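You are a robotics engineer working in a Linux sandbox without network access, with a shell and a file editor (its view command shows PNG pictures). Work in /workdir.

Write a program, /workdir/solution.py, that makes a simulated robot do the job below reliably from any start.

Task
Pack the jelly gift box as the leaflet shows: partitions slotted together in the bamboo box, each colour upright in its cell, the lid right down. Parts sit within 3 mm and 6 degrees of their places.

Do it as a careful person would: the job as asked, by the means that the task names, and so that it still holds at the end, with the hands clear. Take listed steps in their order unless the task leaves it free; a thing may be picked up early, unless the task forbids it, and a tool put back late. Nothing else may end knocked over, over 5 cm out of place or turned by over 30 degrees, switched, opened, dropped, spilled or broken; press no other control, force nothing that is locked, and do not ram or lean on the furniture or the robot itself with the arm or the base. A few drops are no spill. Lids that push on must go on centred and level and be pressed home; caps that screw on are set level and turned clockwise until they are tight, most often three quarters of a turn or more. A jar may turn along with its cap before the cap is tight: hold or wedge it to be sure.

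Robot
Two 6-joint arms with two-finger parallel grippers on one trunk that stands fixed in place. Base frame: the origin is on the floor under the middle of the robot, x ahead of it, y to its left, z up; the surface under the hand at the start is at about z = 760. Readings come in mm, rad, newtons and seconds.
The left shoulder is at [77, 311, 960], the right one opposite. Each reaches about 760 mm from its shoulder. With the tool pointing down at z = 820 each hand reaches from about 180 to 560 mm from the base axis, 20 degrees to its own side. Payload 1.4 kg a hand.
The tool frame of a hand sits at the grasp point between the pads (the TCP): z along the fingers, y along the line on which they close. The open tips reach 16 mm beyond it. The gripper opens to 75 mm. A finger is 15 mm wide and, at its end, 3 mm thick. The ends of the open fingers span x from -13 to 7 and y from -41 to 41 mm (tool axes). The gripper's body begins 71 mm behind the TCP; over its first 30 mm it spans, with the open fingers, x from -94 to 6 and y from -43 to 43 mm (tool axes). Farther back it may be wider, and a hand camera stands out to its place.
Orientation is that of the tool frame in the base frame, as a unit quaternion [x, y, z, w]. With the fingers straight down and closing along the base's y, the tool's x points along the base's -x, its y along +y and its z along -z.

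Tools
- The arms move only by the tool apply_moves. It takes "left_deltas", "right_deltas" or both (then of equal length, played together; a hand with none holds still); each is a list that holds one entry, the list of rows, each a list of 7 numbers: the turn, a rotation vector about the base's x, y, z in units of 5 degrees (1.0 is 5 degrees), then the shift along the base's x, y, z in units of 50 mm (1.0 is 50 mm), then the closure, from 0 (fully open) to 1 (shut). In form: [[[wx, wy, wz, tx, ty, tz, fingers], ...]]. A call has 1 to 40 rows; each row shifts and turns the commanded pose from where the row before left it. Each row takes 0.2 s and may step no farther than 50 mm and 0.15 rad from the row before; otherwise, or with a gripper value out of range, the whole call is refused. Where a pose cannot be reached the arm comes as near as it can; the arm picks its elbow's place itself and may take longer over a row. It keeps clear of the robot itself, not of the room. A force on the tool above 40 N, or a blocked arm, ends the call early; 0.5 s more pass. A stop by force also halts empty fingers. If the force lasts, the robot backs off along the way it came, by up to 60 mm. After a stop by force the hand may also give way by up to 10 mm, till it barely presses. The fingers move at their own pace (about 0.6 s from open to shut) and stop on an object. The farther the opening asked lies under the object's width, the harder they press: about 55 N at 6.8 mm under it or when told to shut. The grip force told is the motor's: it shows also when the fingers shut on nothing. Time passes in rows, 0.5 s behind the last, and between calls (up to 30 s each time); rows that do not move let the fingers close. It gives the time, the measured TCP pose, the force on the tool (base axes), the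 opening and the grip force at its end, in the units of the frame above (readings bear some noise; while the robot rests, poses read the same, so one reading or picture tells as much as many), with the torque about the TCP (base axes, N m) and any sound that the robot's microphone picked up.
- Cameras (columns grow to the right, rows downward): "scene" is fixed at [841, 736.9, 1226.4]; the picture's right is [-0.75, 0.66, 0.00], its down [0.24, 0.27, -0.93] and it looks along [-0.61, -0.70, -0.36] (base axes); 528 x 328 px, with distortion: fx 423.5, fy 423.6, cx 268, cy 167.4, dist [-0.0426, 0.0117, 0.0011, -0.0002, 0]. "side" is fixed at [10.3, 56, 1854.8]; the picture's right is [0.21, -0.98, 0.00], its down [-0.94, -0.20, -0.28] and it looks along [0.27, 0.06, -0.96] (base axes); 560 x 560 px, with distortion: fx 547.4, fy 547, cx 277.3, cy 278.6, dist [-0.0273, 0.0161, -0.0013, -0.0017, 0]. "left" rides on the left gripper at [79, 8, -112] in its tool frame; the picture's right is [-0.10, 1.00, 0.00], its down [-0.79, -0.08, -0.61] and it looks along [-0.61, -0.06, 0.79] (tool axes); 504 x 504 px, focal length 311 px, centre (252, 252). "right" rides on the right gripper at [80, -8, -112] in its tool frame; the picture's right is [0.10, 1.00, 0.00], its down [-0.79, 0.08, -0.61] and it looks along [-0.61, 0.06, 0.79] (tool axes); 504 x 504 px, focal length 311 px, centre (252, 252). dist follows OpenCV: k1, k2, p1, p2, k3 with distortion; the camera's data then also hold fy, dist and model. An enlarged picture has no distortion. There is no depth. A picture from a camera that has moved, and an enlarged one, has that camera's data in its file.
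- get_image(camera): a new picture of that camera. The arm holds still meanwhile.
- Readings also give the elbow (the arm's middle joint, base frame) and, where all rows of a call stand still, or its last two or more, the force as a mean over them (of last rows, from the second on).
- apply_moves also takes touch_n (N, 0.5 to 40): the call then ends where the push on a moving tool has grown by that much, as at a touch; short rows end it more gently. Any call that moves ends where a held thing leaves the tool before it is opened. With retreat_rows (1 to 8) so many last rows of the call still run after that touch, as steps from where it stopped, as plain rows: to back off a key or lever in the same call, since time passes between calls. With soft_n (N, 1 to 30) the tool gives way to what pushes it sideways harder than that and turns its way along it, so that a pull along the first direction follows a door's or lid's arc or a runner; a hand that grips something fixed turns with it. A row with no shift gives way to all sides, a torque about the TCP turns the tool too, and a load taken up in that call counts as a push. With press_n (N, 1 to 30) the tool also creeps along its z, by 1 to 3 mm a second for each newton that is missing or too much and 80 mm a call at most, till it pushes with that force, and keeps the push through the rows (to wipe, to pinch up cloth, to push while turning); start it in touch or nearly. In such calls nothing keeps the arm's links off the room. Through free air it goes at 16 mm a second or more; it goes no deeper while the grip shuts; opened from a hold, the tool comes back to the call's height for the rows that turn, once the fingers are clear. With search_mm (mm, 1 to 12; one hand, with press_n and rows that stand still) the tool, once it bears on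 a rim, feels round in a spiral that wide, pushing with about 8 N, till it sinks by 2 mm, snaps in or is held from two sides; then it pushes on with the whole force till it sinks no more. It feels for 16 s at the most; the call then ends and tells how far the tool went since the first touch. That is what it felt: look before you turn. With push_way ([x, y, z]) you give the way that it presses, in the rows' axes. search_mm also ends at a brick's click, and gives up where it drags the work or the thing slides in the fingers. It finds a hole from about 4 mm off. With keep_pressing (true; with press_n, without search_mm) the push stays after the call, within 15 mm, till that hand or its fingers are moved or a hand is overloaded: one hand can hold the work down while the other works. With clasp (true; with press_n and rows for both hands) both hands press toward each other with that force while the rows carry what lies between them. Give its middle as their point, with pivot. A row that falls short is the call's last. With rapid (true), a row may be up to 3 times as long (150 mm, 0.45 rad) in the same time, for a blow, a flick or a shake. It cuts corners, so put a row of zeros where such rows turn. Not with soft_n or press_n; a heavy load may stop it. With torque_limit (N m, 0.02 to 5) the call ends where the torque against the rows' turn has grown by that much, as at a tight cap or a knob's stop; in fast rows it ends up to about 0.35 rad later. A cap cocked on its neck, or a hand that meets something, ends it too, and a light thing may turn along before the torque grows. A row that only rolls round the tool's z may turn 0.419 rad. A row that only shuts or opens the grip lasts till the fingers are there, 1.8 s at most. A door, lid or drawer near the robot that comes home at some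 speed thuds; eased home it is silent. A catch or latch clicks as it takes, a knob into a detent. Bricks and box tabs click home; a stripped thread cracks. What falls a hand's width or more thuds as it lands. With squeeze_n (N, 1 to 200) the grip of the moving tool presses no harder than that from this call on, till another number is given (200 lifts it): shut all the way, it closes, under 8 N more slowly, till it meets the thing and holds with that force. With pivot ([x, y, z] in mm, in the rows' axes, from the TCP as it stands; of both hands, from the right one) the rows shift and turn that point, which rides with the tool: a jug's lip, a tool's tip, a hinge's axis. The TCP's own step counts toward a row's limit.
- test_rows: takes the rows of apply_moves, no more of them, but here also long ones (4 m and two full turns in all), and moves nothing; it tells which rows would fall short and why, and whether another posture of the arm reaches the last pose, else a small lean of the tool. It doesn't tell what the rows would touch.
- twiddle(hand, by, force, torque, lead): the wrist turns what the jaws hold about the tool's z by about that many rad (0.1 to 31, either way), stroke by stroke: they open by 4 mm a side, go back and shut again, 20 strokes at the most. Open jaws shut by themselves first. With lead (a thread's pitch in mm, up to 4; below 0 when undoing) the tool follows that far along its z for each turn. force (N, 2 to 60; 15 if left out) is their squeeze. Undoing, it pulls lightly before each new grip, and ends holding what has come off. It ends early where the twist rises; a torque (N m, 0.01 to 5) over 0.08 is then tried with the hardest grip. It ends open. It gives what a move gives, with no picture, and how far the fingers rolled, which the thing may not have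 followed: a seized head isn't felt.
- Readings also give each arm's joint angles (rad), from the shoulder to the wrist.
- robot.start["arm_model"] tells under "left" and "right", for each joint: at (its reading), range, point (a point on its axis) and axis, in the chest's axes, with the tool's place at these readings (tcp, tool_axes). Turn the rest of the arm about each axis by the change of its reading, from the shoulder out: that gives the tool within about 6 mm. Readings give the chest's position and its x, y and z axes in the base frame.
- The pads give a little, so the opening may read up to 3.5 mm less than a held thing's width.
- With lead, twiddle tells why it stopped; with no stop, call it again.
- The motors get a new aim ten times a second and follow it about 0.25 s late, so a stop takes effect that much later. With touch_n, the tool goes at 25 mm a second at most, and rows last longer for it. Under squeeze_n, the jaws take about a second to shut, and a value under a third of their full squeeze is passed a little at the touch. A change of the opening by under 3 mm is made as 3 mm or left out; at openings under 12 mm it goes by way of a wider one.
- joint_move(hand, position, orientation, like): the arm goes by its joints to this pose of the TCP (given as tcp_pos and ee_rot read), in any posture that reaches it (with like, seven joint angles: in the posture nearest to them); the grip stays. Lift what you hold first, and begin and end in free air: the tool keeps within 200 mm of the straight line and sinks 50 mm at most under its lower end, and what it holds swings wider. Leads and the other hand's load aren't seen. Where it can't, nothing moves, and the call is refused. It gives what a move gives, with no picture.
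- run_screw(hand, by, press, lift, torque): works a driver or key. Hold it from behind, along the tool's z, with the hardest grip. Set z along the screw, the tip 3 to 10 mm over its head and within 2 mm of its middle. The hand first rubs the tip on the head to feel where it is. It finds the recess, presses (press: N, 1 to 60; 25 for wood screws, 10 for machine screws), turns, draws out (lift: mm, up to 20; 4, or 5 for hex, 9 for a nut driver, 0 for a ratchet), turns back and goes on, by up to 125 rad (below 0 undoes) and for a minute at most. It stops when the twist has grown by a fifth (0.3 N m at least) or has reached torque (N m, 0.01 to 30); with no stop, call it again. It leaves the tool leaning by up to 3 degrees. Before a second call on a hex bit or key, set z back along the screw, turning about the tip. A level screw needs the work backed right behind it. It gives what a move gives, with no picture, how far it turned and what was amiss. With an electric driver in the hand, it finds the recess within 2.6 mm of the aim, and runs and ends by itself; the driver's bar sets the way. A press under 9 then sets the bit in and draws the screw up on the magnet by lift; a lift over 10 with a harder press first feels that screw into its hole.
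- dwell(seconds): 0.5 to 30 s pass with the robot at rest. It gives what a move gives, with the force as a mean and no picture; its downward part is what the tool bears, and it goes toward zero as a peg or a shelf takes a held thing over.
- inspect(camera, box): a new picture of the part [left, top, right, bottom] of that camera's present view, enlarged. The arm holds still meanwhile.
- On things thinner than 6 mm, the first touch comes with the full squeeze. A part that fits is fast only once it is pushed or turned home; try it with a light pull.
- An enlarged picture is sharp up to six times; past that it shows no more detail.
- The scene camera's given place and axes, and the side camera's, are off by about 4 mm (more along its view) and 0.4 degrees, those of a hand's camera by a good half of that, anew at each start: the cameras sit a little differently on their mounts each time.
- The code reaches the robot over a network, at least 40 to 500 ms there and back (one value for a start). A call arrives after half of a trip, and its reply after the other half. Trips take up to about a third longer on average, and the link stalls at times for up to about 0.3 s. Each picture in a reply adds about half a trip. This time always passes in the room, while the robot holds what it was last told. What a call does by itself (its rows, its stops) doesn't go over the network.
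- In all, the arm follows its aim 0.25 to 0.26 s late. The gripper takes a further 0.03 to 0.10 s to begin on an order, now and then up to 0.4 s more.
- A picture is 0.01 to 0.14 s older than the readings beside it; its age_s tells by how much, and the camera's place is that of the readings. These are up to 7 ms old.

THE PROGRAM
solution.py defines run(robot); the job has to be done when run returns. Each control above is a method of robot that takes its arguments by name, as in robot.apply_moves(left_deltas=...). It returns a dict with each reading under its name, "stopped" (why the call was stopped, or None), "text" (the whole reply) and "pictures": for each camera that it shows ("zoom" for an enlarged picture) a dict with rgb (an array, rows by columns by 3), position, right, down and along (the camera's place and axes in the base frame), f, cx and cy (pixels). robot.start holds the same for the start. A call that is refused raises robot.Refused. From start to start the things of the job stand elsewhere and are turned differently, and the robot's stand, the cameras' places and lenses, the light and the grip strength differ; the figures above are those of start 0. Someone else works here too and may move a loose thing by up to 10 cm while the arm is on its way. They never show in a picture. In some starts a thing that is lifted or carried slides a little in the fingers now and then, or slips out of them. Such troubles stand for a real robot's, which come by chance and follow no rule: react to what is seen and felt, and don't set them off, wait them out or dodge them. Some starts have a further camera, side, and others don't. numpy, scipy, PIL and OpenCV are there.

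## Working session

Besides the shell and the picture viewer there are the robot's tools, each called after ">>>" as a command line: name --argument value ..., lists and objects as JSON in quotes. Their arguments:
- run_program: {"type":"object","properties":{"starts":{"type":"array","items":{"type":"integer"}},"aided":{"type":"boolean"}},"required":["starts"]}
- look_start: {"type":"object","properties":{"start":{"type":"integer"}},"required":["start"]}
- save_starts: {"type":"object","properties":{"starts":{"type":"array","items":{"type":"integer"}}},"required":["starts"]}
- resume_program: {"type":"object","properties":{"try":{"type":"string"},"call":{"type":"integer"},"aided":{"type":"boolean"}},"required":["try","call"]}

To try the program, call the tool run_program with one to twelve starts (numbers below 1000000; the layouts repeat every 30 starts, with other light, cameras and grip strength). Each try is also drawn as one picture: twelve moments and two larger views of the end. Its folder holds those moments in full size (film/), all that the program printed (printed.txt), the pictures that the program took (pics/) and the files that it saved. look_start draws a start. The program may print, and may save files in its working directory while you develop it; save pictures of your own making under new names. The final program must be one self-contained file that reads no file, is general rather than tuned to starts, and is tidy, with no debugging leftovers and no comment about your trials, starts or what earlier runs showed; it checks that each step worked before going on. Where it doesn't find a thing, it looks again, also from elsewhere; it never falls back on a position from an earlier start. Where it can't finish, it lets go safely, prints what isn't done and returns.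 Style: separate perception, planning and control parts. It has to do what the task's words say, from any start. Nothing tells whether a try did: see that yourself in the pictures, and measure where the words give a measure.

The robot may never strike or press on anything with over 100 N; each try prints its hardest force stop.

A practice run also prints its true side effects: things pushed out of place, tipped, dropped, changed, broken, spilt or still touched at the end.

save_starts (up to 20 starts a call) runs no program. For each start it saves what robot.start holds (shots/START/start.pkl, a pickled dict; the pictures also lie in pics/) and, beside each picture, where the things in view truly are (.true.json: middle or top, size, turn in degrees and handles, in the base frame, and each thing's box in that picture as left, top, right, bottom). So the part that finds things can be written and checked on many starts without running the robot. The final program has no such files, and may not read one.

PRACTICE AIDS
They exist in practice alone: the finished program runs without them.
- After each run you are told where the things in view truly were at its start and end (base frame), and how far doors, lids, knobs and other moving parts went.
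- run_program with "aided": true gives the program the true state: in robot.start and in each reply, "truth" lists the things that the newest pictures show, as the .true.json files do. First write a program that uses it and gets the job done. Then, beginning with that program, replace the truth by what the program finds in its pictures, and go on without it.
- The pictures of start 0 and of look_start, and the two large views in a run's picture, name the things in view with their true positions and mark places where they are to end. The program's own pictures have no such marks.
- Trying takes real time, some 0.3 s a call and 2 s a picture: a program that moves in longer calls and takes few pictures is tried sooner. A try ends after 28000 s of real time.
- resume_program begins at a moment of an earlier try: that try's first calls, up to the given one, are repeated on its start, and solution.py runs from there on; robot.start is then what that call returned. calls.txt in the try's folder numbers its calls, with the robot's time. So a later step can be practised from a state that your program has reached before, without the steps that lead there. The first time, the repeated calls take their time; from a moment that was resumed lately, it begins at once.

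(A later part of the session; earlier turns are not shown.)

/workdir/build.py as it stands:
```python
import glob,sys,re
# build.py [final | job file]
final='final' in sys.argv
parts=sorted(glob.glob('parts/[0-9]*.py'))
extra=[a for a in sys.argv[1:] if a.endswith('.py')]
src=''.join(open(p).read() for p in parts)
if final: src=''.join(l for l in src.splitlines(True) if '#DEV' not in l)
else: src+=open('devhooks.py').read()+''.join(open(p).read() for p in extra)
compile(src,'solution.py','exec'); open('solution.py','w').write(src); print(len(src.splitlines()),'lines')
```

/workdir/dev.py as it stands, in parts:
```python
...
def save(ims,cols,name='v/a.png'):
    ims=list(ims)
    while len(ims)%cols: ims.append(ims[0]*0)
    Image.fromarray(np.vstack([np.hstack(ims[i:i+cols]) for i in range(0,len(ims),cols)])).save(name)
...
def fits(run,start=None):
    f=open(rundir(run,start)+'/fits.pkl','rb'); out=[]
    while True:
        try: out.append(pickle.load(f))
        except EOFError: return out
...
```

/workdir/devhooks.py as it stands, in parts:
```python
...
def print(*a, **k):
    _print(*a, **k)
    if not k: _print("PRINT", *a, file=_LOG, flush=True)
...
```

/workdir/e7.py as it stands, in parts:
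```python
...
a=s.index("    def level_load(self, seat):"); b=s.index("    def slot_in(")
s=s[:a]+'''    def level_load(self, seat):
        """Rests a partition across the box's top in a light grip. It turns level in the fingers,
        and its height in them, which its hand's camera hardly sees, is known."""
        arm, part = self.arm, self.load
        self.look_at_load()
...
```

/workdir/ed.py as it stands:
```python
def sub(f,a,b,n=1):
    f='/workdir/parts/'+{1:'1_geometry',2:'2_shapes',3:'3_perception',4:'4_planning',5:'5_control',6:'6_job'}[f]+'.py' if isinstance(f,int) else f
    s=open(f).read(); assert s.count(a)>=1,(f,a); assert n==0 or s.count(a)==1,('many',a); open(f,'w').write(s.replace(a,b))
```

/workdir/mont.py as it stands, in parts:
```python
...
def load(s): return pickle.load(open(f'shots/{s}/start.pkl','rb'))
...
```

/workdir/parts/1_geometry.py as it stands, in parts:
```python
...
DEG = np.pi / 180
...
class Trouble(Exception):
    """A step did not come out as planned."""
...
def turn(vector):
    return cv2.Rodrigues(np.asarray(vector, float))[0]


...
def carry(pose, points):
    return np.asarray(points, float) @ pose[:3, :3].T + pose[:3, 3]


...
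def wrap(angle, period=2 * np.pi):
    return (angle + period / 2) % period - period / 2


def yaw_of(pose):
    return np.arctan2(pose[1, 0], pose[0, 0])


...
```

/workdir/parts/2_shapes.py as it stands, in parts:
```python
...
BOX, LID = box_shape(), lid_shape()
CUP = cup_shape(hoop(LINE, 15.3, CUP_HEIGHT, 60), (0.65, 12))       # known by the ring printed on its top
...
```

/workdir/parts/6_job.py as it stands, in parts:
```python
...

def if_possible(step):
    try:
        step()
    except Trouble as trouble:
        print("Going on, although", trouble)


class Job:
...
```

```bash
cd /workdir && cat > fin.py <<'EOF'
# fin.py RUN: box-relative offsets from the last truth of aided runs
import sys,glob,pickle,numpy as np
for d in sorted(glob.glob(f'/workdir/runs/{int(sys.argv[1]):03d}_start*'),key=lambda d:int(d.split('start')[1])):
    T=pickle.load(open(sorted(glob.glob(d+'/shot*.pkl'))[-1],'rb'))['truth']
    b=[t for t in T if t['name']=='bamboo box'][0]; a=np.radians(b['yaw']); R=np.array([[np.cos(a),np.sin(a)],[-np.sin(a),np.cos(a)]])
    loc=lambda t:R@(np.array(t['centre'][:2])-b['centre'][:2])
    S={'jelly cup':[(x,y) for x in(-78,-26,26,78) for y in(-26,26)],'short partition':[(-52,0),(0,0),(52,0)],'long partition':[(0,0)],'clear lid':[(0,0)]}
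    print(d.split('_')[-1],end=': ')
    for n,s in S.items():
        e=[np.linalg.norm(np.array(s)-loc(t),axis=1).min() for t in T if t['name']==n]
        print('%d %.1f'%(len(e),max(e)),end=', ')
    print(end='| ')
EOF
python fin.py 47; echo; python rep.py 47 | grep -v moved | sed -E 's/\(slid \[[^]]*\]\) ?/s/g; s/\|(red|pur|gre|ora) s*([01]\.[0-9])\/0\.[0-9] //g; s/L-?[0-9.]+,-?[0-9.]+ //g; s/\(array.*\)\)\]/]/; s/\|(lon|sho) s*0\.[0-9]\/[01]\.[0-9] //g' | cut -c1-330
```

```text
start50: 8 2.5, 3 0.9, 1 0.0, 1 1.4, | start51: 8 2.8, 3 1.4, 1 1.0, 1 1.0, | start52: 8 1.7, 3 0.2, 1 1.0, 1 1.0, | start54: 8 1.7, 3 1.5, 1 1.0, 1 1.0, | start55: 8 1.7, 3 1.4, 1 1.0, 1 2.0, | start56: 8 1.3, 3 0.8, 1 0.0, 1 1.0, | start57: 8 2.4, 3 1.0, 1 0.0, 1 2.2, | start58: 8 1.4, 3 1.4, 1 0.0, 1 1.0, | start59: 8 1.8, 3 1.0, 1 0.0, 1 1.4, | start82: 8 1.7, 3 1.1, 1 0.0, 1 2.2, | start83: 8 1.1, 3 1.0, 1 1.0, 1 1.4, | start86: 8 1.4, 3 1.0, 1 1.0, 1 1.4, | 
start50 158 pics cal66:1.03 |lon cal66:1.13 0.0/1.0 |lid 1.1/0.7
start51 155 pics cal66:0.98 |lon cal66:1.07 0.1/1.0 |red 165.2/0.0 |red1 0.4/0.1 |gre 2.1/0.1 |gre 2.0/0.1 |lid 3.2/3.6
start52 135 pics cal66:1.31 |red 164.5/0.0 |red1 0.3/0.2 |lid 2.6/2.3
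start54 146 pics cal66:0.94 |lon cal66:1.11 0.0/1.0 |sho <short is held up> |sho1 0.2/1.2 |lid 1.4/0.4
start55 161 pics cal65:0.58 |lon cal66:0.82 0.0/1.1 |red 163.9/0.0 |red1 0.4/0.1 |pur 156.0/0.0 |pur1 0.9/0.3 |gre 116.7/0.1 |gre1 0.9/0.0 |ora 103.3/0.1 |ora1 1.0/0.2 |ora 72.5/0.1 |ora1 1.0/0.0 |lid s2.6/3.1
start56 117 pics cal66:1.13 |lid 1.6/1.3
start57 190 pics cal66:0.87 |lon cal66:1.07 0.2/1.4 |red 163.9/0.0 |red1 1.1/0.2 |pur 156.2/0.0 |pur1 1.3/0.2 |gre 116.1/0.1 |gre1 0.8/0.0 |ora 105.0/0.1 |ora1 0.7/0.0 |ora 73.3/0.0 |ora1 0.5/0.1 |lid 2.8/2.2
start58 131 pics cal66:0.87 |lon cal66:0.88 0.0/1.1 |red 165.0/0.1 |red1 1.0/0.1 |lid 1.8/1.5
start59 123 pics cal66:0.86 |lid 2.6/2.2
start82 130 pics cal66:1.50 |red 165.2/0.1 |red1 0.7/0.1 |lid 2.2/1.7
start83 116 pics cal66:1.16 |ora [EVENT draw out ] 0.3/0.2 |lid s2.4/2.0
start86 135 pics cal66:1.14 |sho <short is held up> |sho1 0.1/0.3 |lid 2.3/1.9
```

```bash
cd /workdir && for d in runs/047_*; do tail -3 $d/log.txt | grep seated | tail -1; done; python - <<'EOF'
# my seated estimate of cups against the truth (rounded), in the box's frame
from dev import *
import re
E=[]
for d in sorted(glob.glob('runs/04[167]_*')):
    run,st=int(d[5:8]),int(d.split('start')[1]); F=fits(run,st)
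    for i,f in enumerate(F):
        if f[1]=='CUP' and f[5]>=55 and i and F[i-1][1]=='BOX' and F[i-1][0]==f[0] and F[i-1][4]>.6:
            v=pickle.load(open(d+'/shot%03d.pkl'%f[0],'rb')); T=v['truth']; B=F[i-1][2]
            b=[t for t in T if t['name']=='bamboo box']
            if not b or v['opening']<40: continue
            b=b[0]; est=carry(f[2],[0,0,19])-carry(B,[0,0,13.5])
            c=min((t for t in T if t['name']=='jelly cup'),key=lambda t:norm((np.array(t['centre'])-b['centre']-est)[:2]))
            dy=wrap(yaw_of(B)-b['yaw']*DEG,np.pi)
            e=turn([0,0,-dy])@est-(np.array(c['centre'])-b['centre']); E.append(e[:2])
E=np.array(E); print(len(E),E.mean(0),E.std(0),'rounding alone about',np.hypot(.29*2**.5,.29*DEG*45))
EOF
```

```text
seated 1.1 0.7 [-0.6 -0.2 -0.4 -0.3 -0.4 -0.2]
seated 3.2 3.6 [-0.4  0.7  1.3 -2.  -0.3  0. ]
seated 2.6 2.3 [-0.6  0.6  0.7 -1.4 -0.5  0.2]
seated 1.4 0.4 [-0.5 -0.1  0.1 -0.1 -0.7 -0. ]
seated 2.6 3.1 [ 0.1  0.6  1.4 -1.6  0.  -0. ]
seated 1.6 1.3 [-0.   0.4 -0.2 -1.   0.1 -0.1]
seated 2.8 2.2 [-0.9  0.5  0.7 -1.3 -0.6  0.2]
seated 1.8 1.5 [-0.9  0.2  0.7 -0.7 -0.4 -0.3]
seated 2.6 2.2 [-1.   0.5  0.6 -1.4 -0.3 -0.2]
seated 2.2 1.7 [-1.   0.4  0.5 -1.1 -0.4 -0. ]
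seated 2.4 2.0 [-0.6  0.5  0.7 -1.1 -0.7 -0.2]
seated 2.3 1.9 [ 0.1  0.5 -0.2 -1.5  0.3 -0. ]
488 [-0.05 -0.16] [0.51 0.5 ] rounding alone about 0.4691237663274223
```

```bash
cd /workdir && python - <<'EOF'
from ed import sub
sub(6,'return aside < 5 and high < 4','return max(aside, high) < 6')
sub(6,'''        The lid is centred by the box's walls once it is down, so its height is what counts."""''',
'''        The lid is either down and centred by the box's walls, or perched on them, a wall's height up."""''')
EOF
cat > x3.py <<'EOF'

_fetch,_line,_put=Job.fetch,Job.line_up,Job.put_back
_c={"line":0}
def fetch(self,part,attempt):
    if part.shape is CUP and not self.put_off: raise Trouble("injected fetch fault")
    return _fetch(self,part,attempt)
def line_up(self,seat,within):
    if self.load.shape is LID or (self.load.shape is CUP and len(self.packed)==5 and _c["line"]<2):
        _c["line"]+=1; raise Trouble("injected line-up fault")
    return _line(self,seat,within)
def put_back(self):
    if sys._getframe(1).f_code.co_name=="if_possible": raise Trouble("injected put-back fault")
    print("putting back",self.load.name); return _put(self)
Job.fetch,Job.line_up,Job.put_back=fetch,line_up,put_back
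EOF
python build.py x3.py
```

```text
1772 lines
```

>>> run_program --starts '[89]' --aided true

```text
start 89: the program ran to its end; ended at 1170 s after 573 calls; force stops 0; side effects: none; picture: runs/048_start89/film.png
truly, at the start (base frame, mm): bamboo box middle [409.0, 33.0, 773.0], turned -81.0 degrees; jelly cup middle [249.0, 353.0, 783.0], turned -87.0 degrees; jelly cup middle [252.0, 286.0, 783.0], turned -47.0 degrees; jelly cup middle [255.0, 219.0, 783.0], turned -7.0 degrees; jelly cup middle [316.0, 356.0, 783.0], turned 33.0 degrees; jelly cup middle [322.0, 222.0, 783.0], turned 113.0 degrees; jelly cup middle [383.0, 359.0, 783.0], turned 153.0 degrees; jelly cup middle [386.0, 292.0, 783.0], turned -167.0 degrees; jelly cup middle [389.0, 225.0, 783.0], turned -127.0 degrees; long partition middle [328.0, -270.0, 777.0], turned -90.0 degrees; short partition middle [226.0, -270.0, 777.0], turned -90.0 degrees; short partition middle [260.0, -270.0, 777.0], turned -90.0 degrees; short partition middle [294.0, -270.0, 777.0], turned -90.0 degrees; clear lid middle [433.0, -270.0, 799.0], turned -90.0 degrees; blue jelly cup middle [319.0, 289.0, 783.0], turned 73.0 degrees; partition board middle [355.0, -270.0, 767.0], turned -90.0 degrees
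truly, at the end (base frame, mm): bamboo box middle [411.0, 35.0, 773.0], turned -81.0 degrees; jelly cup middle [432.0, 64.0, 784.0], turned -121.0 degrees; jelly cup middle [425.0, 117.0, 784.0], turned -52.0 degrees; jelly cup middle [372.0, 107.0, 784.0], turned -17.0 degrees; jelly cup middle [381.0, 57.0, 784.0], turned -20.0 degrees; jelly cup middle [390.0, 4.0, 784.0], turned 86.0 degrees; jelly cup middle [448.0, -37.0, 784.0], turned 102.0 degrees; jelly cup middle [440.0, 14.0, 784.0], turned 155.0 degrees; jelly cup middle [397.0, -46.0, 784.0], turned -162.0 degrees; long partition middle [412.0, 35.0, 776.0], turned -81.0 degrees; short partition middle [420.0, -16.0, 776.0], turned -171.0 degrees; short partition middle [412.0, 35.0, 776.0], turned -171.0 degrees; short partition middle [403.0, 86.0, 776.0], turned -171.0 degrees; clear lid middle [411.0, 36.0, 798.0], turned -81.0 degrees; blue jelly cup middle [319.0, 289.0, 783.0], turned 73.0 degrees; jelly tray middle [319.0, 289.0, 766.0], turned -87.0 degrees
Trying again: injected fetch fault
Trying again: injected fetch fault
Trying again: injected fetch fault
Trying again: injected fetch fault
Trying again: injected fetch fault
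Trying again: injected fetch fault
Trying again: injected fetch fault
Trying again: injected fetch fault
Trying again: injected line-up fault
Trying again: injected line-up fault
putting back green cup
Trying again: injected line-up fault
Trying again: injected line-up fault
putting back lid
Trying again: injected line-up fault
Trying again: injected line-up fault
putting back lid
Trying again: injected line-up fault
Trying again: injected line-up fault
putting back lid
Trying again: injected line-up fault
Trying again: injected line-up fault
Stopped: the lid could not be packed
Not packed: lid
Going on, although injected put-back fault
```

```bash
cd /workdir && cp -r parts parts_048 && python build.py final && cp solution.py final_b.py && grep -n -i -E "#DEV|log\(|keep\(|truth|open\(|pickle|trial|show\(" solution.py; awk 'length>120{print FILENAME": "FNR}' solution.py; python - <<'EOF'
import ast,collections
t=ast.parse(open('/workdir/solution.py').read())
st=collections.Counter(); ld=collections.Counter()
for n in ast.walk(t):
    if isinstance(n,ast.Attribute): (st if isinstance(n.ctx,ast.Store) else ld)[n.attr]+=1
    if isinstance(n,ast.Name): (st if isinstance(n.ctx,ast.Store) else ld)[n.id]+=1
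    if isinstance(n,(ast.FunctionDef,ast.ClassDef)): st[n.name]+=1
print('unused',[k for k in st if not ld[k]])
EOF
ls runs | sed 's/.*start//' | sort -n | uniq | tr '\n' ' '; md5sum solution.py
```

```text
1708 lines
528:    return np.where(rgb.min(-1) > 195, 1, np.clip(2 - 10 * np.abs(np.log(red / blue) - 0.16), -1, 1))
unused ['__init__', '_']
0 1 2 3 4 5 6 7 8 9 10 11 12 13 14 15 16 17 18 19 20 21 22 23 24 25 26 27 28 29 30 31 32 33 34 35 36 37 38 39 40 41 42 43 44 45 46 47 48 49 50 51 52 53 54 55 56 57 58 59 60 61 62 63 64 65 66 67 68 69 70 71 72 73 74 75 76 77 78 79 82 83 86 89 92 95 104 105 e06ecd54ca8eaff1469a25f5c85345a8  solution.py
```

>>> run_program --starts '[300,301,302,303,304,305,306,307,308,309]'

```text
start 300: the program ran to its end; ended at 938 s after 490 calls; force stops 0; side effects: none; picture: runs/049_start300/film.png
truly, at the start (base frame, mm): bamboo box middle [400.0, 0.0, 773.0], turned -90.0 degrees; jelly cup middle [242.0, 333.0, 783.0], turned -86.0 degrees; jelly cup middle [246.0, 266.0, 783.0], turned -46.0 degrees; jelly cup middle [251.0, 199.0, 783.0], turned -6.0 degrees; jelly cup middle [304.0, 354.0, 783.0], turned 145.0 degrees; jelly cup middle [318.0, 204.0, 783.0], turned 114.0 degrees; jelly cup middle [375.0, 342.0, 783.0], turned 154.0 degrees; jelly cup middle [380.0, 275.0, 783.0], turned -166.0 degrees; jelly cup middle [391.0, 194.0, 783.0], turned 62.0 degrees; long partition middle [327.0, -261.0, 777.0], turned -87.0 degrees; short partition middle [225.0, -266.0, 777.0], turned -87.0 degrees; short partition middle [259.0, -264.0, 777.0], turned -87.0 degrees; short partition middle [293.0, -263.0, 777.0], turned -87.0 degrees; clear lid middle [432.0, -255.0, 799.0], turned -87.0 degrees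; partition board middle [354.0, -259.0, 767.0], turned -87.0 degrees; blue jelly cup middle [313.0, 270.0, 783.0], turned 74.0 degrees
truly, at the end (base frame, mm): bamboo box middle [402.0, 2.0, 773.0], turned -90.0 degrees; jelly cup middle [428.0, 29.0, 784.0], turned -113.0 degrees; jelly cup middle [427.0, 80.0, 784.0], turned -43.0 degrees; jelly cup middle [428.0, -76.0, 784.0], turned -25.0 degrees; jelly cup middle [375.0, 28.0, 784.0], turned 93.0 degrees; jelly cup middle [375.0, -25.0, 784.0], turned 89.0 degrees; jelly cup middle [375.0, 79.0, 784.0], turned 112.0 degrees; jelly cup middle [428.0, -24.0, 784.0], turned 157.0 degrees; jelly cup middle [376.0, -77.0, 784.0], turned 29.0 degrees; long partition middle [402.0, 2.0, 776.0], turned -90.0 degrees; short partition middle [403.0, -51.0, 776.0], turned -180.0 degrees; short partition middle [403.0, 2.0, 776.0], turned -180.0 degrees; short partition middle [402.0, 54.0, 776.0], turned -179.0 degrees; clear lid middle [402.0, 2.0, 798.0], turned -90.0 degrees; blue jelly cup middle [313.0, 270.0, 783.0], turned 74.0 degrees; jelly tray middle [313.0, 270.0, 766.0], turned -86.0 degrees

start 301: the program ran to its end; ended at 1013 s after 471 calls; force stops 0; side effects: none; picture: runs/049_start301/film.png
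truly, at the start (base frame, mm): bamboo box middle [406.0, -47.0, 773.0], turned -89.0 degrees; jelly cup middle [279.0, 298.0, 783.0], turned -103.0 degrees; jelly cup middle [263.0, 233.0, 783.0], turned -63.0 degrees; jelly cup middle [251.0, 154.0, 783.0], turned -34.0 degrees; jelly cup middle [344.0, 282.0, 783.0], turned 17.0 degrees; jelly cup middle [318.0, 135.0, 783.0], turned 72.0 degrees; jelly cup middle [409.0, 267.0, 783.0], turned 137.0 degrees; jelly cup middle [394.0, 202.0, 783.0], turned 177.0 degrees; jelly cup middle [378.0, 137.0, 783.0], turned -143.0 degrees; long partition middle [305.0, -311.0, 777.0], turned -88.0 degrees; short partition middle [203.0, -315.0, 777.0], turned -88.0 degrees; short partition middle [237.0, -314.0, 777.0], turned -88.0 degrees; short partition middle [271.0, -312.0, 777.0], turned -88.0 degrees; clear lid middle [480.0, -381.0, 798.0], turned -5.0 degrees; partition board middle [332.0, -310.0, 767.0], turned -88.0 degrees; blue jelly cup middle [329.0, 217.0, 783.0], turned 57.0 degrees
truly, at the end (base frame, mm): bamboo box middle [409.0, -47.0, 773.0], turned -89.0 degrees; jelly cup middle [433.0, -19.0, 784.0], turned -144.0 degrees; jelly cup middle [432.0, 32.0, 784.0], turned -48.0 degrees; jelly cup middle [436.0, -125.0, 784.0], turned -57.0 degrees; jelly cup middle [435.0, -72.0, 784.0], turned -25.0 degrees; jelly cup middle [383.0, -75.0, 784.0], turned 55.0 degrees; jelly cup middle [380.0, 31.0, 784.0], turned 102.0 degrees; jelly cup middle [381.0, -21.0, 784.0], turned 147.0 degrees; jelly cup middle [385.0, -125.0, 784.0], turned -169.0 degrees; long partition middle [409.0, -47.0, 776.0], turned 91.0 degrees; short partition middle [410.0, -99.0, 776.0], turned 1.0 degrees; short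 partition middle [409.0, -47.0, 776.0], turned 1.0 degrees; short partition middle [408.0, 5.0, 776.0], turned 1.0 degrees; clear lid middle [410.0, -46.0, 798.0], turned 91.0 degrees; partition board middle [356.0, -309.0, 767.0], turned -88.0 degrees; blue jelly cup middle [329.0, 217.0, 783.0], turned 57.0 degrees
Trying again: the purple cup is not where it was

start 302: the program ran to its end; ended at 1086 s after 616 calls; force stops 0; side effects: none; picture: runs/049_start302/film.png
truly, at the start (base frame, mm): bamboo box middle [394.0, -111.0, 773.0], turned -90.0 degrees; jelly cup middle [227.0, 219.0, 783.0], turned -97.0 degrees; jelly cup middle [219.0, 153.0, 783.0], turned -57.0 degrees; jelly cup middle [211.0, 86.0, 783.0], turned -17.0 degrees; jelly cup middle [293.0, 212.0, 783.0], turned 23.0 degrees; jelly cup middle [278.0, 79.0, 783.0], turned 103.0 degrees; jelly cup middle [360.0, 204.0, 783.0], turned 143.0 degrees; jelly cup middle [352.0, 137.0, 783.0], turned -177.0 degrees; jelly cup middle [344.0, 71.0, 783.0], turned -137.0 degrees; long partition middle [278.0, -370.0, 777.0], turned -90.0 degrees; short partition middle [176.0, -370.0, 777.0], turned -90.0 degrees; short partition middle [210.0, -370.0, 777.0], turned -90.0 degrees; short partition middle [244.0, -370.0, 777.0], turned -90.0 degrees; clear lid middle [383.0, -370.0, 799.0], turned -90.0 degrees; blue jelly cup middle [285.0, 145.0, 783.0], turned 63.0 degrees; partition board middle [305.0, -370.0, 767.0], turned -90.0 degrees
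truly, at the end (base frame, mm): bamboo box middle [395.0, -110.0, 773.0], turned -89.0 degrees; jelly cup middle [420.0, -84.0, 784.0], turned -145.0 degrees; jelly cup middle [420.0, -31.0, 784.0], turned -76.0 degrees; jelly cup middle [422.0, -188.0, 784.0], turned -75.0 degrees; jelly cup middle [421.0, -136.0, 784.0], turned -27.0 degrees; jelly cup middle [369.0, -137.0, 784.0], turned 93.0 degrees; jelly cup middle [367.0, -33.0, 784.0], turned 113.0 degrees; jelly cup middle [368.0, -85.0, 784.0], turned 161.0 degrees; jelly cup middle [369.0, -190.0, 784.0], turned -168.0 degrees; long partition middle [395.0, -110.0, 776.0], turned 91.0 degrees; short partition middle [396.0, -162.0, 776.0], turned 1.0 degrees; short partition middle [395.0, -110.0, 776.0], turned 1.0 degrees; short partition middle [395.0, -58.0, 776.0], turned 1.0 degrees; clear lid middle [394.0, -110.0, 798.0], turned -90.0 degrees; partition board middle [328.0, -369.0, 767.0], turned -89.0 degrees; blue jelly cup middle [285.0, 145.0, 783.0], turned 63.0 degrees

start 303: the program ran to its end; ended at 1200 s after 511 calls; force stops 0; side effects: none; picture: runs/049_start303/film.png
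truly, at the start (base frame, mm): bamboo box middle [493.0, -6.0, 773.0], turned -85.0 degrees; jelly cup middle [364.0, 344.0, 783.0], turned -85.0 degrees; jelly cup middle [380.0, 268.0, 783.0], turned -170.0 degrees; jelly cup middle [375.0, 211.0, 783.0], turned -5.0 degrees; jelly cup middle [431.0, 350.0, 783.0], turned 35.0 degrees; jelly cup middle [441.0, 216.0, 783.0], turned 115.0 degrees; jelly cup middle [497.0, 355.0, 783.0], turned 155.0 degrees; jelly cup middle [503.0, 288.0, 783.0], turned -165.0 degrees; jelly cup middle [508.0, 221.0, 783.0], turned -125.0 degrees; long partition middle [431.0, -266.0, 777.0], turned -90.0 degrees; short partition middle [329.0, -266.0, 777.0], turned -90.0 degrees; short partition middle [363.0, -266.0, 777.0], turned -90.0 degrees; short partition middle [397.0, -266.0, 777.0], turned -90.0 degrees; clear lid middle [536.0, -267.0, 799.0], turned -90.0 degrees; blue jelly cup middle [436.0, 283.0, 783.0], turned 75.0 degrees; jelly tray middle [436.0, 283.0, 766.0], turned -85.0 degrees
truly, at the end (base frame, mm): bamboo box middle [413.0, 4.0, 773.0], turned -91.0 degrees; jelly cup middle [386.0, -22.0, 784.0], turned -140.0 degrees; jelly cup middle [439.0, 82.0, 784.0], turned 174.0 degrees; jelly cup middle [437.0, -75.0, 784.0], turned -35.0 degrees; jelly cup middle [388.0, 30.0, 784.0], turned -13.0 degrees; jelly cup middle [438.0, 30.0, 784.0], turned 89.0 degrees; jelly cup middle [387.0, 82.0, 784.0], turned 113.0 degrees; jelly cup middle [439.0, -22.0, 784.0], turned 155.0 degrees; jelly cup middle [385.0, -73.0, 784.0], turned -165.0 degrees; long partition middle [413.0, 4.0, 776.0], turned -91.0 degrees; short partition middle [412.0, -48.0, 776.0], turned 179.0 degrees; short partition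 middle [413.0, 4.0, 776.0], turned 179.0 degrees; short partition middle [414.0, 56.0, 776.0], turned 179.0 degrees; clear lid middle [413.0, 4.0, 798.0], turned -91.0 degrees; blue jelly cup middle [436.0, 283.0, 783.0], turned 75.0 degrees; partition board middle [460.0, -266.0, 767.0], turned -90.0 degrees
Trying again: the purple cup is not where it was

start 304: the program ran to its end; ended at 1250 s after 561 calls; force stops 0; side effects: none; picture: runs/049_start304/film.png
truly, at the start (base frame, mm): bamboo box middle [443.0, -56.0, 773.0], turned -73.0 degrees; jelly cup middle [310.0, 279.0, 783.0], turned -96.0 degrees; jelly cup middle [303.0, 212.0, 783.0], turned -56.0 degrees; jelly cup middle [296.0, 146.0, 783.0], turned -16.0 degrees; jelly cup middle [377.0, 272.0, 783.0], turned 24.0 degrees; jelly cup middle [363.0, 139.0, 783.0], turned 104.0 degrees; jelly cup middle [444.0, 265.0, 783.0], turned 144.0 degrees; jelly cup middle [436.0, 198.0, 783.0], turned -176.0 degrees; jelly cup middle [429.0, 131.0, 783.0], turned -136.0 degrees; long partition middle [378.0, -320.0, 777.0], turned -90.0 degrees; short partition middle [276.0, -320.0, 777.0], turned -90.0 degrees; short partition middle [310.0, -320.0, 777.0], turned -90.0 degrees; short partition middle [344.0, -320.0, 777.0], turned -90.0 degrees; clear lid middle [483.0, -320.0, 799.0], turned -90.0 degrees; blue jelly cup middle [370.0, 205.0, 783.0], turned 64.0 degrees; jelly tray middle [370.0, 205.0, 766.0], turned -96.0 degrees
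truly, at the end (base frame, mm): bamboo box middle [385.0, -54.0, 773.0], turned -90.0 degrees; jelly cup middle [410.0, -27.0, 784.0], turned -135.0 degrees; jelly cup middle [410.0, 23.0, 784.0], turned -75.0 degrees; jelly cup middle [411.0, -133.0, 784.0], turned -34.0 degrees; jelly cup middle [410.0, -81.0, 784.0], turned -19.0 degrees; jelly cup middle [358.0, -80.0, 784.0], turned 80.0 degrees; jelly cup middle [358.0, 24.0, 784.0], turned 104.0 degrees; jelly cup middle [359.0, -29.0, 784.0], turned 151.0 degrees; jelly cup middle [358.0, -131.0, 784.0], turned -168.0 degrees; long partition middle [384.0, -54.0, 776.0], turned 90.0 degrees; short partition middle [384.0, -107.0, 776.0], turned 0.0 degrees; short partition middle [384.0, -55.0, 776.0], turned 0.0 degrees; short partition middle [385.0, -3.0, 776.0], turned 0.0 degrees; clear lid middle [384.0, -55.0, 798.0], turned -90.0 degrees; partition board middle [407.0, -320.0, 767.0], turned -90.0 degrees; blue jelly cup middle [370.0, 205.0, 783.0], turned 64.0 degrees
Trying again: the short partition is held up

start 305: the program ran to its end; ended at 1015 s after 498 calls; force stops 0; side effects: none; picture: runs/049_start305/film.png
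truly, at the start (base frame, mm): bamboo box middle [549.0, -105.0, 773.0], turned -99.0 degrees; jelly cup middle [437.0, 212.0, 783.0], turned -79.0 degrees; jelly cup middle [417.0, 153.0, 783.0], turned -47.0 degrees; jelly cup middle [420.0, 86.0, 783.0], turned -7.0 degrees; jelly cup middle [490.0, 242.0, 783.0], turned -168.0 degrees; jelly cup middle [487.0, 90.0, 783.0], turned 113.0 degrees; jelly cup middle [547.0, 227.0, 783.0], turned 153.0 degrees; jelly cup middle [568.0, 166.0, 783.0], turned 46.0 degrees; jelly cup middle [554.0, 93.0, 783.0], turned -127.0 degrees; long partition middle [460.0, -368.0, 777.0], turned -89.0 degrees; short partition middle [358.0, -369.0, 777.0], turned -89.0 degrees; short partition middle [392.0, -369.0, 777.0], turned -89.0 degrees; short partition middle [426.0, -368.0, 777.0], turned -89.0 degrees; clear lid middle [612.0, -426.0, 799.0], turned -174.0 degrees; partition board middle [487.0, -367.0, 767.0], turned -89.0 degrees; blue jelly cup middle [484.0, 157.0, 783.0], turned 73.0 degrees
truly, at the end (base frame, mm): bamboo box middle [396.0, -99.0, 773.0], turned -89.0 degrees; jelly cup middle [370.0, -125.0, 784.0], turned -119.0 degrees; jelly cup middle [371.0, -177.0, 784.0], turned -92.0 degrees; jelly cup middle [422.0, -176.0, 784.0], turned -45.0 degrees; jelly cup middle [423.0, -124.0, 784.0], turned 138.0 degrees; jelly cup middle [421.0, -72.0, 784.0], turned 93.0 degrees; jelly cup middle [369.0, -21.0, 784.0], turned 116.0 degrees; jelly cup middle [370.0, -73.0, 784.0], turned 10.0 degrees; jelly cup middle [421.0, -21.0, 784.0], turned -146.0 degrees; long partition middle [397.0, -99.0, 776.0], turned 91.0 degrees; short partition middle [397.0, -151.0, 776.0], turned 1.0 degrees; short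 partition middle [396.0, -47.0, 776.0], turned 1.0 degrees; short partition middle [397.0, -99.0, 776.0], turned 1.0 degrees; clear lid middle [398.0, -99.0, 798.0], turned -89.0 degrees; partition board middle [488.0, -367.0, 767.0], turned -89.0 degrees; blue jelly cup middle [484.0, 157.0, 783.0], turned 73.0 degrees

start 306: the program ran to its end; ended at 1121 s after 496 calls; force stops 0; side effects: none; picture: runs/049_start306/film.png
truly, at the start (base frame, mm): bamboo box middle [564.0, 70.0, 773.0], turned -105.0 degrees; jelly cup middle [407.0, 393.0, 783.0], turned -173.0 degrees; jelly cup middle [422.0, 323.0, 783.0], turned -46.0 degrees; jelly cup middle [427.0, 256.0, 783.0], turned -6.0 degrees; jelly cup middle [485.0, 394.0, 783.0], turned 34.0 degrees; jelly cup middle [494.0, 260.0, 783.0], turned 114.0 degrees; jelly cup middle [561.0, 405.0, 783.0], turned 74.0 degrees; jelly cup middle [556.0, 332.0, 783.0], turned -166.0 degrees; jelly cup middle [561.0, 265.0, 783.0], turned -126.0 degrees; long partition middle [477.0, -224.0, 777.0], turned -91.0 degrees; short partition middle [375.0, -223.0, 777.0], turned -91.0 degrees; short partition middle [409.0, -223.0, 777.0], turned -91.0 degrees; short partition middle [443.0, -223.0, 777.0], turned -91.0 degrees; clear lid middle [582.0, -225.0, 799.0], turned -91.0 degrees; partition board middle [504.0, -224.0, 767.0], turned -91.0 degrees; blue jelly cup middle [489.0, 327.0, 783.0], turned 74.0 degrees
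truly, at the end (base frame, mm): bamboo box middle [425.0, 45.0, 773.0], turned -91.0 degrees; jelly cup middle [398.0, 20.0, 784.0], turned 130.0 degrees; jelly cup middle [453.0, 122.0, 784.0], turned -76.0 degrees; jelly cup middle [449.0, -33.0, 784.0], turned -41.0 degrees; jelly cup middle [400.0, 73.0, 784.0], turned -13.0 degrees; jelly cup middle [451.0, 71.0, 784.0], turned 88.0 degrees; jelly cup middle [401.0, 124.0, 784.0], turned 34.0 degrees; jelly cup middle [451.0, 18.0, 784.0], turned 155.0 degrees; jelly cup middle [397.0, -31.0, 784.0], turned -168.0 degrees; long partition middle [426.0, 45.0, 776.0], turned -91.0 degrees; short partition middle [424.0, -7.0, 776.0], turned 179.0 degrees; short partition middle [427.0, 97.0, 776.0], turned 179.0 degrees; short partition middle [426.0, 45.0, 776.0], turned 179.0 degrees; clear lid middle [425.0, 46.0, 798.0], turned -91.0 degrees; blue jelly cup middle [489.0, 327.0, 783.0], turned 74.0 degrees; jelly tray middle [489.0, 327.0, 766.0], turned -86.0 degrees
Trying again: the short partition is held up

start 307: the program ran to its end; ended at 1151 s after 491 calls; force stops 0; side effects: none; picture: runs/049_start307/film.png
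truly, at the start (base frame, mm): bamboo box middle [500.0, 0.0, 773.0], turned -90.0 degrees; jelly cup middle [370.0, 327.0, 783.0], turned -86.0 degrees; jelly cup middle [374.0, 260.0, 783.0], turned -46.0 degrees; jelly cup middle [370.0, 188.0, 783.0], turned 159.0 degrees; jelly cup middle [437.0, 331.0, 783.0], turned 34.0 degrees; jelly cup middle [460.0, 201.0, 783.0], turned -110.0 degrees; jelly cup middle [504.0, 336.0, 783.0], turned 154.0 degrees; jelly cup middle [508.0, 269.0, 783.0], turned -166.0 degrees; jelly cup middle [526.0, 216.0, 783.0], turned 13.0 degrees; long partition middle [428.0, -270.0, 777.0], turned -90.0 degrees; short partition middle [326.0, -270.0, 777.0], turned -90.0 degrees; short partition middle [360.0, -270.0, 777.0], turned -90.0 degrees; short partition middle [394.0, -270.0, 777.0], turned -90.0 degrees; clear lid middle [537.0, -252.0, 799.0], turned 85.0 degrees; blue jelly cup middle [441.0, 264.0, 783.0], turned 74.0 degrees; jelly tray middle [441.0, 264.0, 766.0], turned -86.0 degrees
truly, at the end (base frame, mm): bamboo box middle [367.0, -2.0, 773.0], turned -90.0 degrees; jelly cup middle [341.0, -28.0, 784.0], turned -142.0 degrees; jelly cup middle [341.0, -79.0, 784.0], turned -93.0 degrees; jelly cup middle [394.0, -81.0, 784.0], turned 129.0 degrees; jelly cup middle [341.0, 24.0, 784.0], turned -16.0 degrees; jelly cup middle [392.0, 25.0, 784.0], turned -137.0 degrees; jelly cup middle [341.0, 77.0, 784.0], turned 108.0 degrees; jelly cup middle [393.0, -27.0, 784.0], turned 132.0 degrees; jelly cup middle [392.0, 76.0, 784.0], turned -12.0 degrees; long partition middle [367.0, -2.0, 776.0], turned -90.0 degrees; short partition middle [367.0, -54.0, 776.0], turned 180.0 degrees; short partition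 middle [366.0, 50.0, 776.0], turned -180.0 degrees; short partition middle [367.0, -3.0, 776.0], turned 180.0 degrees; clear lid middle [366.0, -1.0, 798.0], turned 90.0 degrees; blue jelly cup middle [441.0, 264.0, 783.0], turned 74.0 degrees; jelly tray middle [441.0, 264.0, 766.0], turned -86.0 degrees

start 308: the program ran to its end; ended at 1005 s after 508 calls; force stops 0; side effects: none; picture: runs/049_start308/film.png
truly, at the start (base frame, mm): bamboo box middle [445.0, 47.0, 773.0], turned -92.0 degrees; jelly cup middle [327.0, 373.0, 783.0], turned -96.0 degrees; jelly cup middle [320.0, 306.0, 783.0], turned -56.0 degrees; jelly cup middle [314.0, 239.0, 783.0], turned -16.0 degrees; jelly cup middle [394.0, 366.0, 783.0], turned 24.0 degrees; jelly cup middle [383.0, 220.0, 783.0], turned -154.0 degrees; jelly cup middle [460.0, 359.0, 783.0], turned 144.0 degrees; jelly cup middle [454.0, 292.0, 783.0], turned -176.0 degrees; jelly cup middle [447.0, 226.0, 783.0], turned -136.0 degrees; long partition middle [378.0, -220.0, 777.0], turned -90.0 degrees; short partition middle [276.0, -220.0, 777.0], turned -90.0 degrees; short partition middle [310.0, -220.0, 777.0], turned -90.0 degrees; short partition middle [344.0, -220.0, 777.0], turned -90.0 degrees; clear lid middle [483.0, -220.0, 799.0], turned -90.0 degrees; blue jelly cup middle [387.0, 299.0, 783.0], turned 64.0 degrees; jelly tray middle [387.0, 299.0, 766.0], turned -96.0 degrees
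truly, at the end (base frame, mm): bamboo box middle [382.0, 49.0, 773.0], turned -90.0 degrees; jelly cup middle [355.0, 25.0, 784.0], turned -154.0 degrees; jelly cup middle [409.0, 128.0, 784.0], turned -83.0 degrees; jelly cup middle [408.0, -28.0, 784.0], turned -47.0 degrees; jelly cup middle [408.0, 24.0, 784.0], turned -26.0 degrees; jelly cup middle [408.0, 76.0, 784.0], turned -173.0 degrees; jelly cup middle [356.0, 128.0, 784.0], turned 106.0 degrees; jelly cup middle [356.0, 77.0, 784.0], turned 158.0 degrees; jelly cup middle [355.0, -27.0, 784.0], turned -173.0 degrees; long partition middle [383.0, 49.0, 776.0], turned -91.0 degrees; short partition middle [382.0, -3.0, 776.0], turned 180.0 degrees; short partition middle [383.0, 49.0, 776.0], turned 180.0 degrees; short partition middle [383.0, 102.0, 776.0], turned 180.0 degrees; clear lid middle [382.0, 50.0, 798.0], turned -90.0 degrees; blue jelly cup middle [387.0, 299.0, 783.0], turned 64.0 degrees; jelly tray middle [387.0, 299.0, 766.0], turned -96.0 degrees
Trying again: the green cup is not where it was

start 309: the program ran to its end; ended at 1026 s after 493 calls; force stops 0; side effects: none; picture: runs/049_start309/film.png
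truly, at the start (base frame, mm): bamboo box middle [451.0, -48.0, 773.0], turned -90.0 degrees; jelly cup middle [329.0, 269.0, 783.0], turned -93.0 degrees; jelly cup middle [320.0, 175.0, 783.0], turned 102.0 degrees; jelly cup middle [326.0, 118.0, 783.0], turned 166.0 degrees; jelly cup middle [395.0, 266.0, 783.0], turned 27.0 degrees; jelly cup middle [389.0, 132.0, 783.0], turned 107.0 degrees; jelly cup middle [462.0, 262.0, 783.0], turned 147.0 degrees; jelly cup middle [459.0, 195.0, 783.0], turned -173.0 degrees; jelly cup middle [455.0, 128.0, 783.0], turned -133.0 degrees; long partition middle [378.0, -320.0, 777.0], turned -90.0 degrees; short partition middle [276.0, -320.0, 777.0], turned -90.0 degrees; short partition middle [310.0, -320.0, 777.0], turned -90.0 degrees; short partition middle [344.0, -320.0, 777.0], turned -90.0 degrees; clear lid middle [483.0, -320.0, 799.0], turned -90.0 degrees; blue jelly cup middle [392.0, 199.0, 783.0], turned 67.0 degrees; jelly tray middle [392.0, 199.0, 766.0], turned -93.0 degrees
truly, at the end (base frame, mm): bamboo box middle [394.0, -49.0, 773.0], turned -90.0 degrees; jelly cup middle [420.0, -23.0, 784.0], turned -129.0 degrees; jelly cup middle [420.0, 29.0, 784.0], turned 90.0 degrees; jelly cup middle [420.0, -127.0, 784.0], turned 137.0 degrees; jelly cup middle [366.0, -22.0, 784.0], turned -14.0 degrees; jelly cup middle [367.0, -75.0, 784.0], turned 83.0 degrees; jelly cup middle [367.0, 30.0, 784.0], turned 110.0 degrees; jelly cup middle [419.0, -75.0, 784.0], turned 155.0 degrees; jelly cup middle [366.0, -127.0, 784.0], turned -162.0 degrees; long partition middle [394.0, -49.0, 776.0], turned 90.0 degrees; short partition middle [394.0, -101.0, 776.0], turned 0.0 degrees; short partition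 middle [394.0, -49.0, 776.0], turned 0.0 degrees; short partition middle [394.0, 3.0, 776.0], turned 0.0 degrees; clear lid middle [395.0, -48.0, 798.0], turned -90.0 degrees; partition board middle [406.0, -320.0, 767.0], turned -90.0 degrees; blue jelly cup middle [392.0, 199.0, 783.0], turned 67.0 degrees
```

```bash
cd /workdir && md5sum solution.py final_b.py && ls runs | tail -15 && ls runs/049_start300 runs/049_start300/pics | head -120 && cat dev.py
```

```text
e06ecd54ca8eaff1469a25f5c85345a8  solution.py
e06ecd54ca8eaff1469a25f5c85345a8  final_b.py
047_start59
047_start82
047_start83
047_start86
048_start89
049_start300
049_start301
049_start302
049_start303
049_start304
049_start305
049_start306
049_start307
049_start308
049_start309
runs/049_start300:
calls.txt
film
film.png
pics
printed.txt
solution.py

runs/049_start300/pics:
000_left.json
000_left.png
000_right.json
000_right.png
000_scene.json
000_scene.png
000_side.json
000_side.png
004_right.json
004_right.png
007_right.json
007_right.png
009_right.json
009_right.png
012_right.json
012_right.png
016_right.json
016_right.png
020_right.json
020_right.png
023_right.json
023_right.png
028_left.json
028_left.png
030_left.json
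030_left.png
033_left.json
033_left.png
037_left.json
037_left.png
040_left.json
040_left.png
044_left.json
044_left.png
049_right.json
049_right.png
053_right.json
053_right.png
059_right.json
059_right.png
063_right.json
063_right.png
071_right.json
071_right.png
079_right.json
079_right.png
081_right.json
081_right.png
084_right.json
084_right.png
094_right.json
094_right.png
098_right.json
098_right.png
102_right.json
102_right.png
111_right.json
111_right.png
119_right.json
119_right.png
125_right.json
125_right.png
128_right.json
128_right.png
137_right.json
137_right.png
142_right.json
142_right.png
146_right.json
146_right.png
153_right.json
153_right.png
163_right.json
163_right.png
165_right.json
165_right.png
174_right.json
174_right.png
178_right.json
178_right.png
183_right.json
183_right.png
189_right.json
189_right.png
197_right.json
197_right.png
199_right.json
199_right.png
208_right.json
208_right.png
213_left.json
213_left.png
218_left.json
218_left.png
226_left.json
226_left.png
228_left.json
228_left.png
230_left.json
230_left.png
234_left.json
234_left.png
238_left.json
238_left.png
242_left.json
242_left.png
245_left.json
245_left.png
251_left.json
251_left.png
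254_left.json
import glob,pickle,json,sys,time
from PIL import Image
for _f in sorted(glob.glob('/workdir/parts/[0-9]*.py')): exec(compile(open(_f).read(),_f,'exec'))
np.set_printoptions(precision=2,suppress=True,linewidth=200)
def campose(p): return frame(Rotation.from_matrix(np.c_[p['right'],p['down'],p['along']]).as_matrix(),p['position'])
def toolpose(r,h): return frame(Rotation.from_quat(r[h+'_ee_rot']).as_matrix(),r[h+'_tcp_pos'])
def draw(view,things,S=2,im=None,col=(255,0,255)):
    if im is None:
        im=view.rgb.copy(); im[view.masked]=im[view.masked]*.7+40
        im=cv2.resize(im.astype(np.uint8),None,fx=S,fy=S,interpolation=cv2.INTER_CUBIC)
    for sh,T in things:
        P=sh.points[~sh.hides(carry(inv(T),view.pose[:3,3]),sh.points)]
        for u in (view.project(carry(T,P))+.5)*S-.5:
            if 0<=u[0]<im.shape[1]-1 and 0<=u[1]<im.shape[0]-1: cv2.circle(im,(int(round(u[0])),int(round(u[1]))),1 if S>2 else 0,col,-1)
    return im
def save(ims,cols,name='v/a.png'):
    ims=list(ims)
    while len(ims)%cols: ims.append(ims[0]*0)
    Image.fromarray(np.vstack([np.hstack(ims[i:i+cols]) for i in range(0,len(ims),cols)])).save(name)
def show(T): return np.r_[T[:3,3],np.degrees(gap(T,levelled(T))[3:5]),np.degrees(yaw_of(T))]
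def shot(run,n):
    d=pickle.load(open(glob.glob(f'runs/{run:03d}_*/shot{n:03d}.pkl')[0],'rb')); v=View(d['pic'],d['pose'],d['side'],d['opening']); v.d=d; v.n=n; return v
def truth(v,name): return [flat(*t['centre'][:2],t['foot_top_z'][0],t['yaw']*DEG) for t in v.d['truth'] if t['name']==name]
def crop(v,things,point,half=40,S=6):
    im=draw(v,things,S); u=((v.project(np.array(point,float))+.5)*S).astype(int); h=half*S
    im=np.pad(im,((h,h),(h,h),(0,0))); u=np.clip(u,0,504*S); return im[u[1]:u[1]+2*h,u[0]:u[0]+2*h]
def face(v,T,xs,zs,y,S,axis='xz',step=2):
    x,z=np.meshgrid(np.arange(xs[0],xs[1],1/S),np.arange(zs[1],zs[0],-1/S))
    P={'xz':[x,x*0+y,z],'xy':[x,z,x*0+y],'yz':[x*0+y,x,z]}[axis]
    im=np.clip(sample(v.rgb,v.project(carry(T,np.dstack(P))),cv2.INTER_CUBIC),0,255).astype(np.uint8).copy()
    for a in range(-130,130,step):
        for b in range(-70,70,step): cv2.circle(im,(int((a-xs[0])*S),int((zs[1]-b)*S)),1 if a%10==0 and b%10==0 else 0,(255,255,0),-1)
    return im
def note(*a): pass
def log(*a): print(*a)
def fits(run,start=None):
    f=open(rundir(run,start)+'/fits.pkl','rb'); out=[]
    while True:
        try: out.append(pickle.load(f))
        except EOFError: return out
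def rundir(run,start=None): return glob.glob(f'/workdir/runs/{run:03d}_start{"*" if start is None else start}')[0]
def shot(run,n,start=None):
    d=pickle.load(open(rundir(run,start)+f'/shot{n:03d}.pkl','rb')); v=View(d['pic'],d['pose'],d['side'],d['opening']); v.d=d; v.n=n; return v
def multi(items,cols,S=1.2,h=380):
    ims=[]
    for run,st,n in items:
        v=shot(run,n,st); im=draw(v,[],S)
        for f in fits(run,st):
            if f[0]==n and f[4]>.3: draw(v,[(globals()[f[1]],f[2])],S,im,(0,255,0) if f[4]>.65 else (255,0,255))
        im=np.ascontiguousarray(im[:int(h*S)]); cv2.putText(im,'%d:%d'%(st,n),(5,18),0,.6,(255,255,0),2); ims.append(im)
    save(ims,cols)
```

```bash
cd /workdir && cat > last.py <<'E'
import sys,glob,os,numpy as np,cv2
from PIL import Image
run=sys.argv[1]; ims=[]
for d in sorted(glob.glob(f'runs/{run}_start*')):
    fs=sorted(f for f in glob.glob(d+'/pics/*.png') if 'left' in f or 'right' in f)
    im=np.array(Image.open(fs[-1]).convert('RGB')); im=cv2.resize(im,(400,400),interpolation=cv2.INTER_AREA)
    cv2.putText(im,d.split('start')[1]+' '+os.path.basename(fs[-1]),(5,18),0,.6,(255,255,0),2); ims.append(im)
while len(ims)%4: ims.append(ims[0]*0)
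Image.fromarray(np.vstack([np.hstack(ims[i:i+4]) for i in range(0,len(ims),4)])).save('v/a.png')
E
python last.py 049; ls runs/049_start300/film; tail -5 runs/049_start300/printed.txt
```

```text
00_0s.png
01_40s.png
02_68s.png
03_119s.png
04_174s.png
05_219s.png
06_306s.png
07_385s.png
08_529s.png
09_726s.png
10_808s.png
11_938s.png
```

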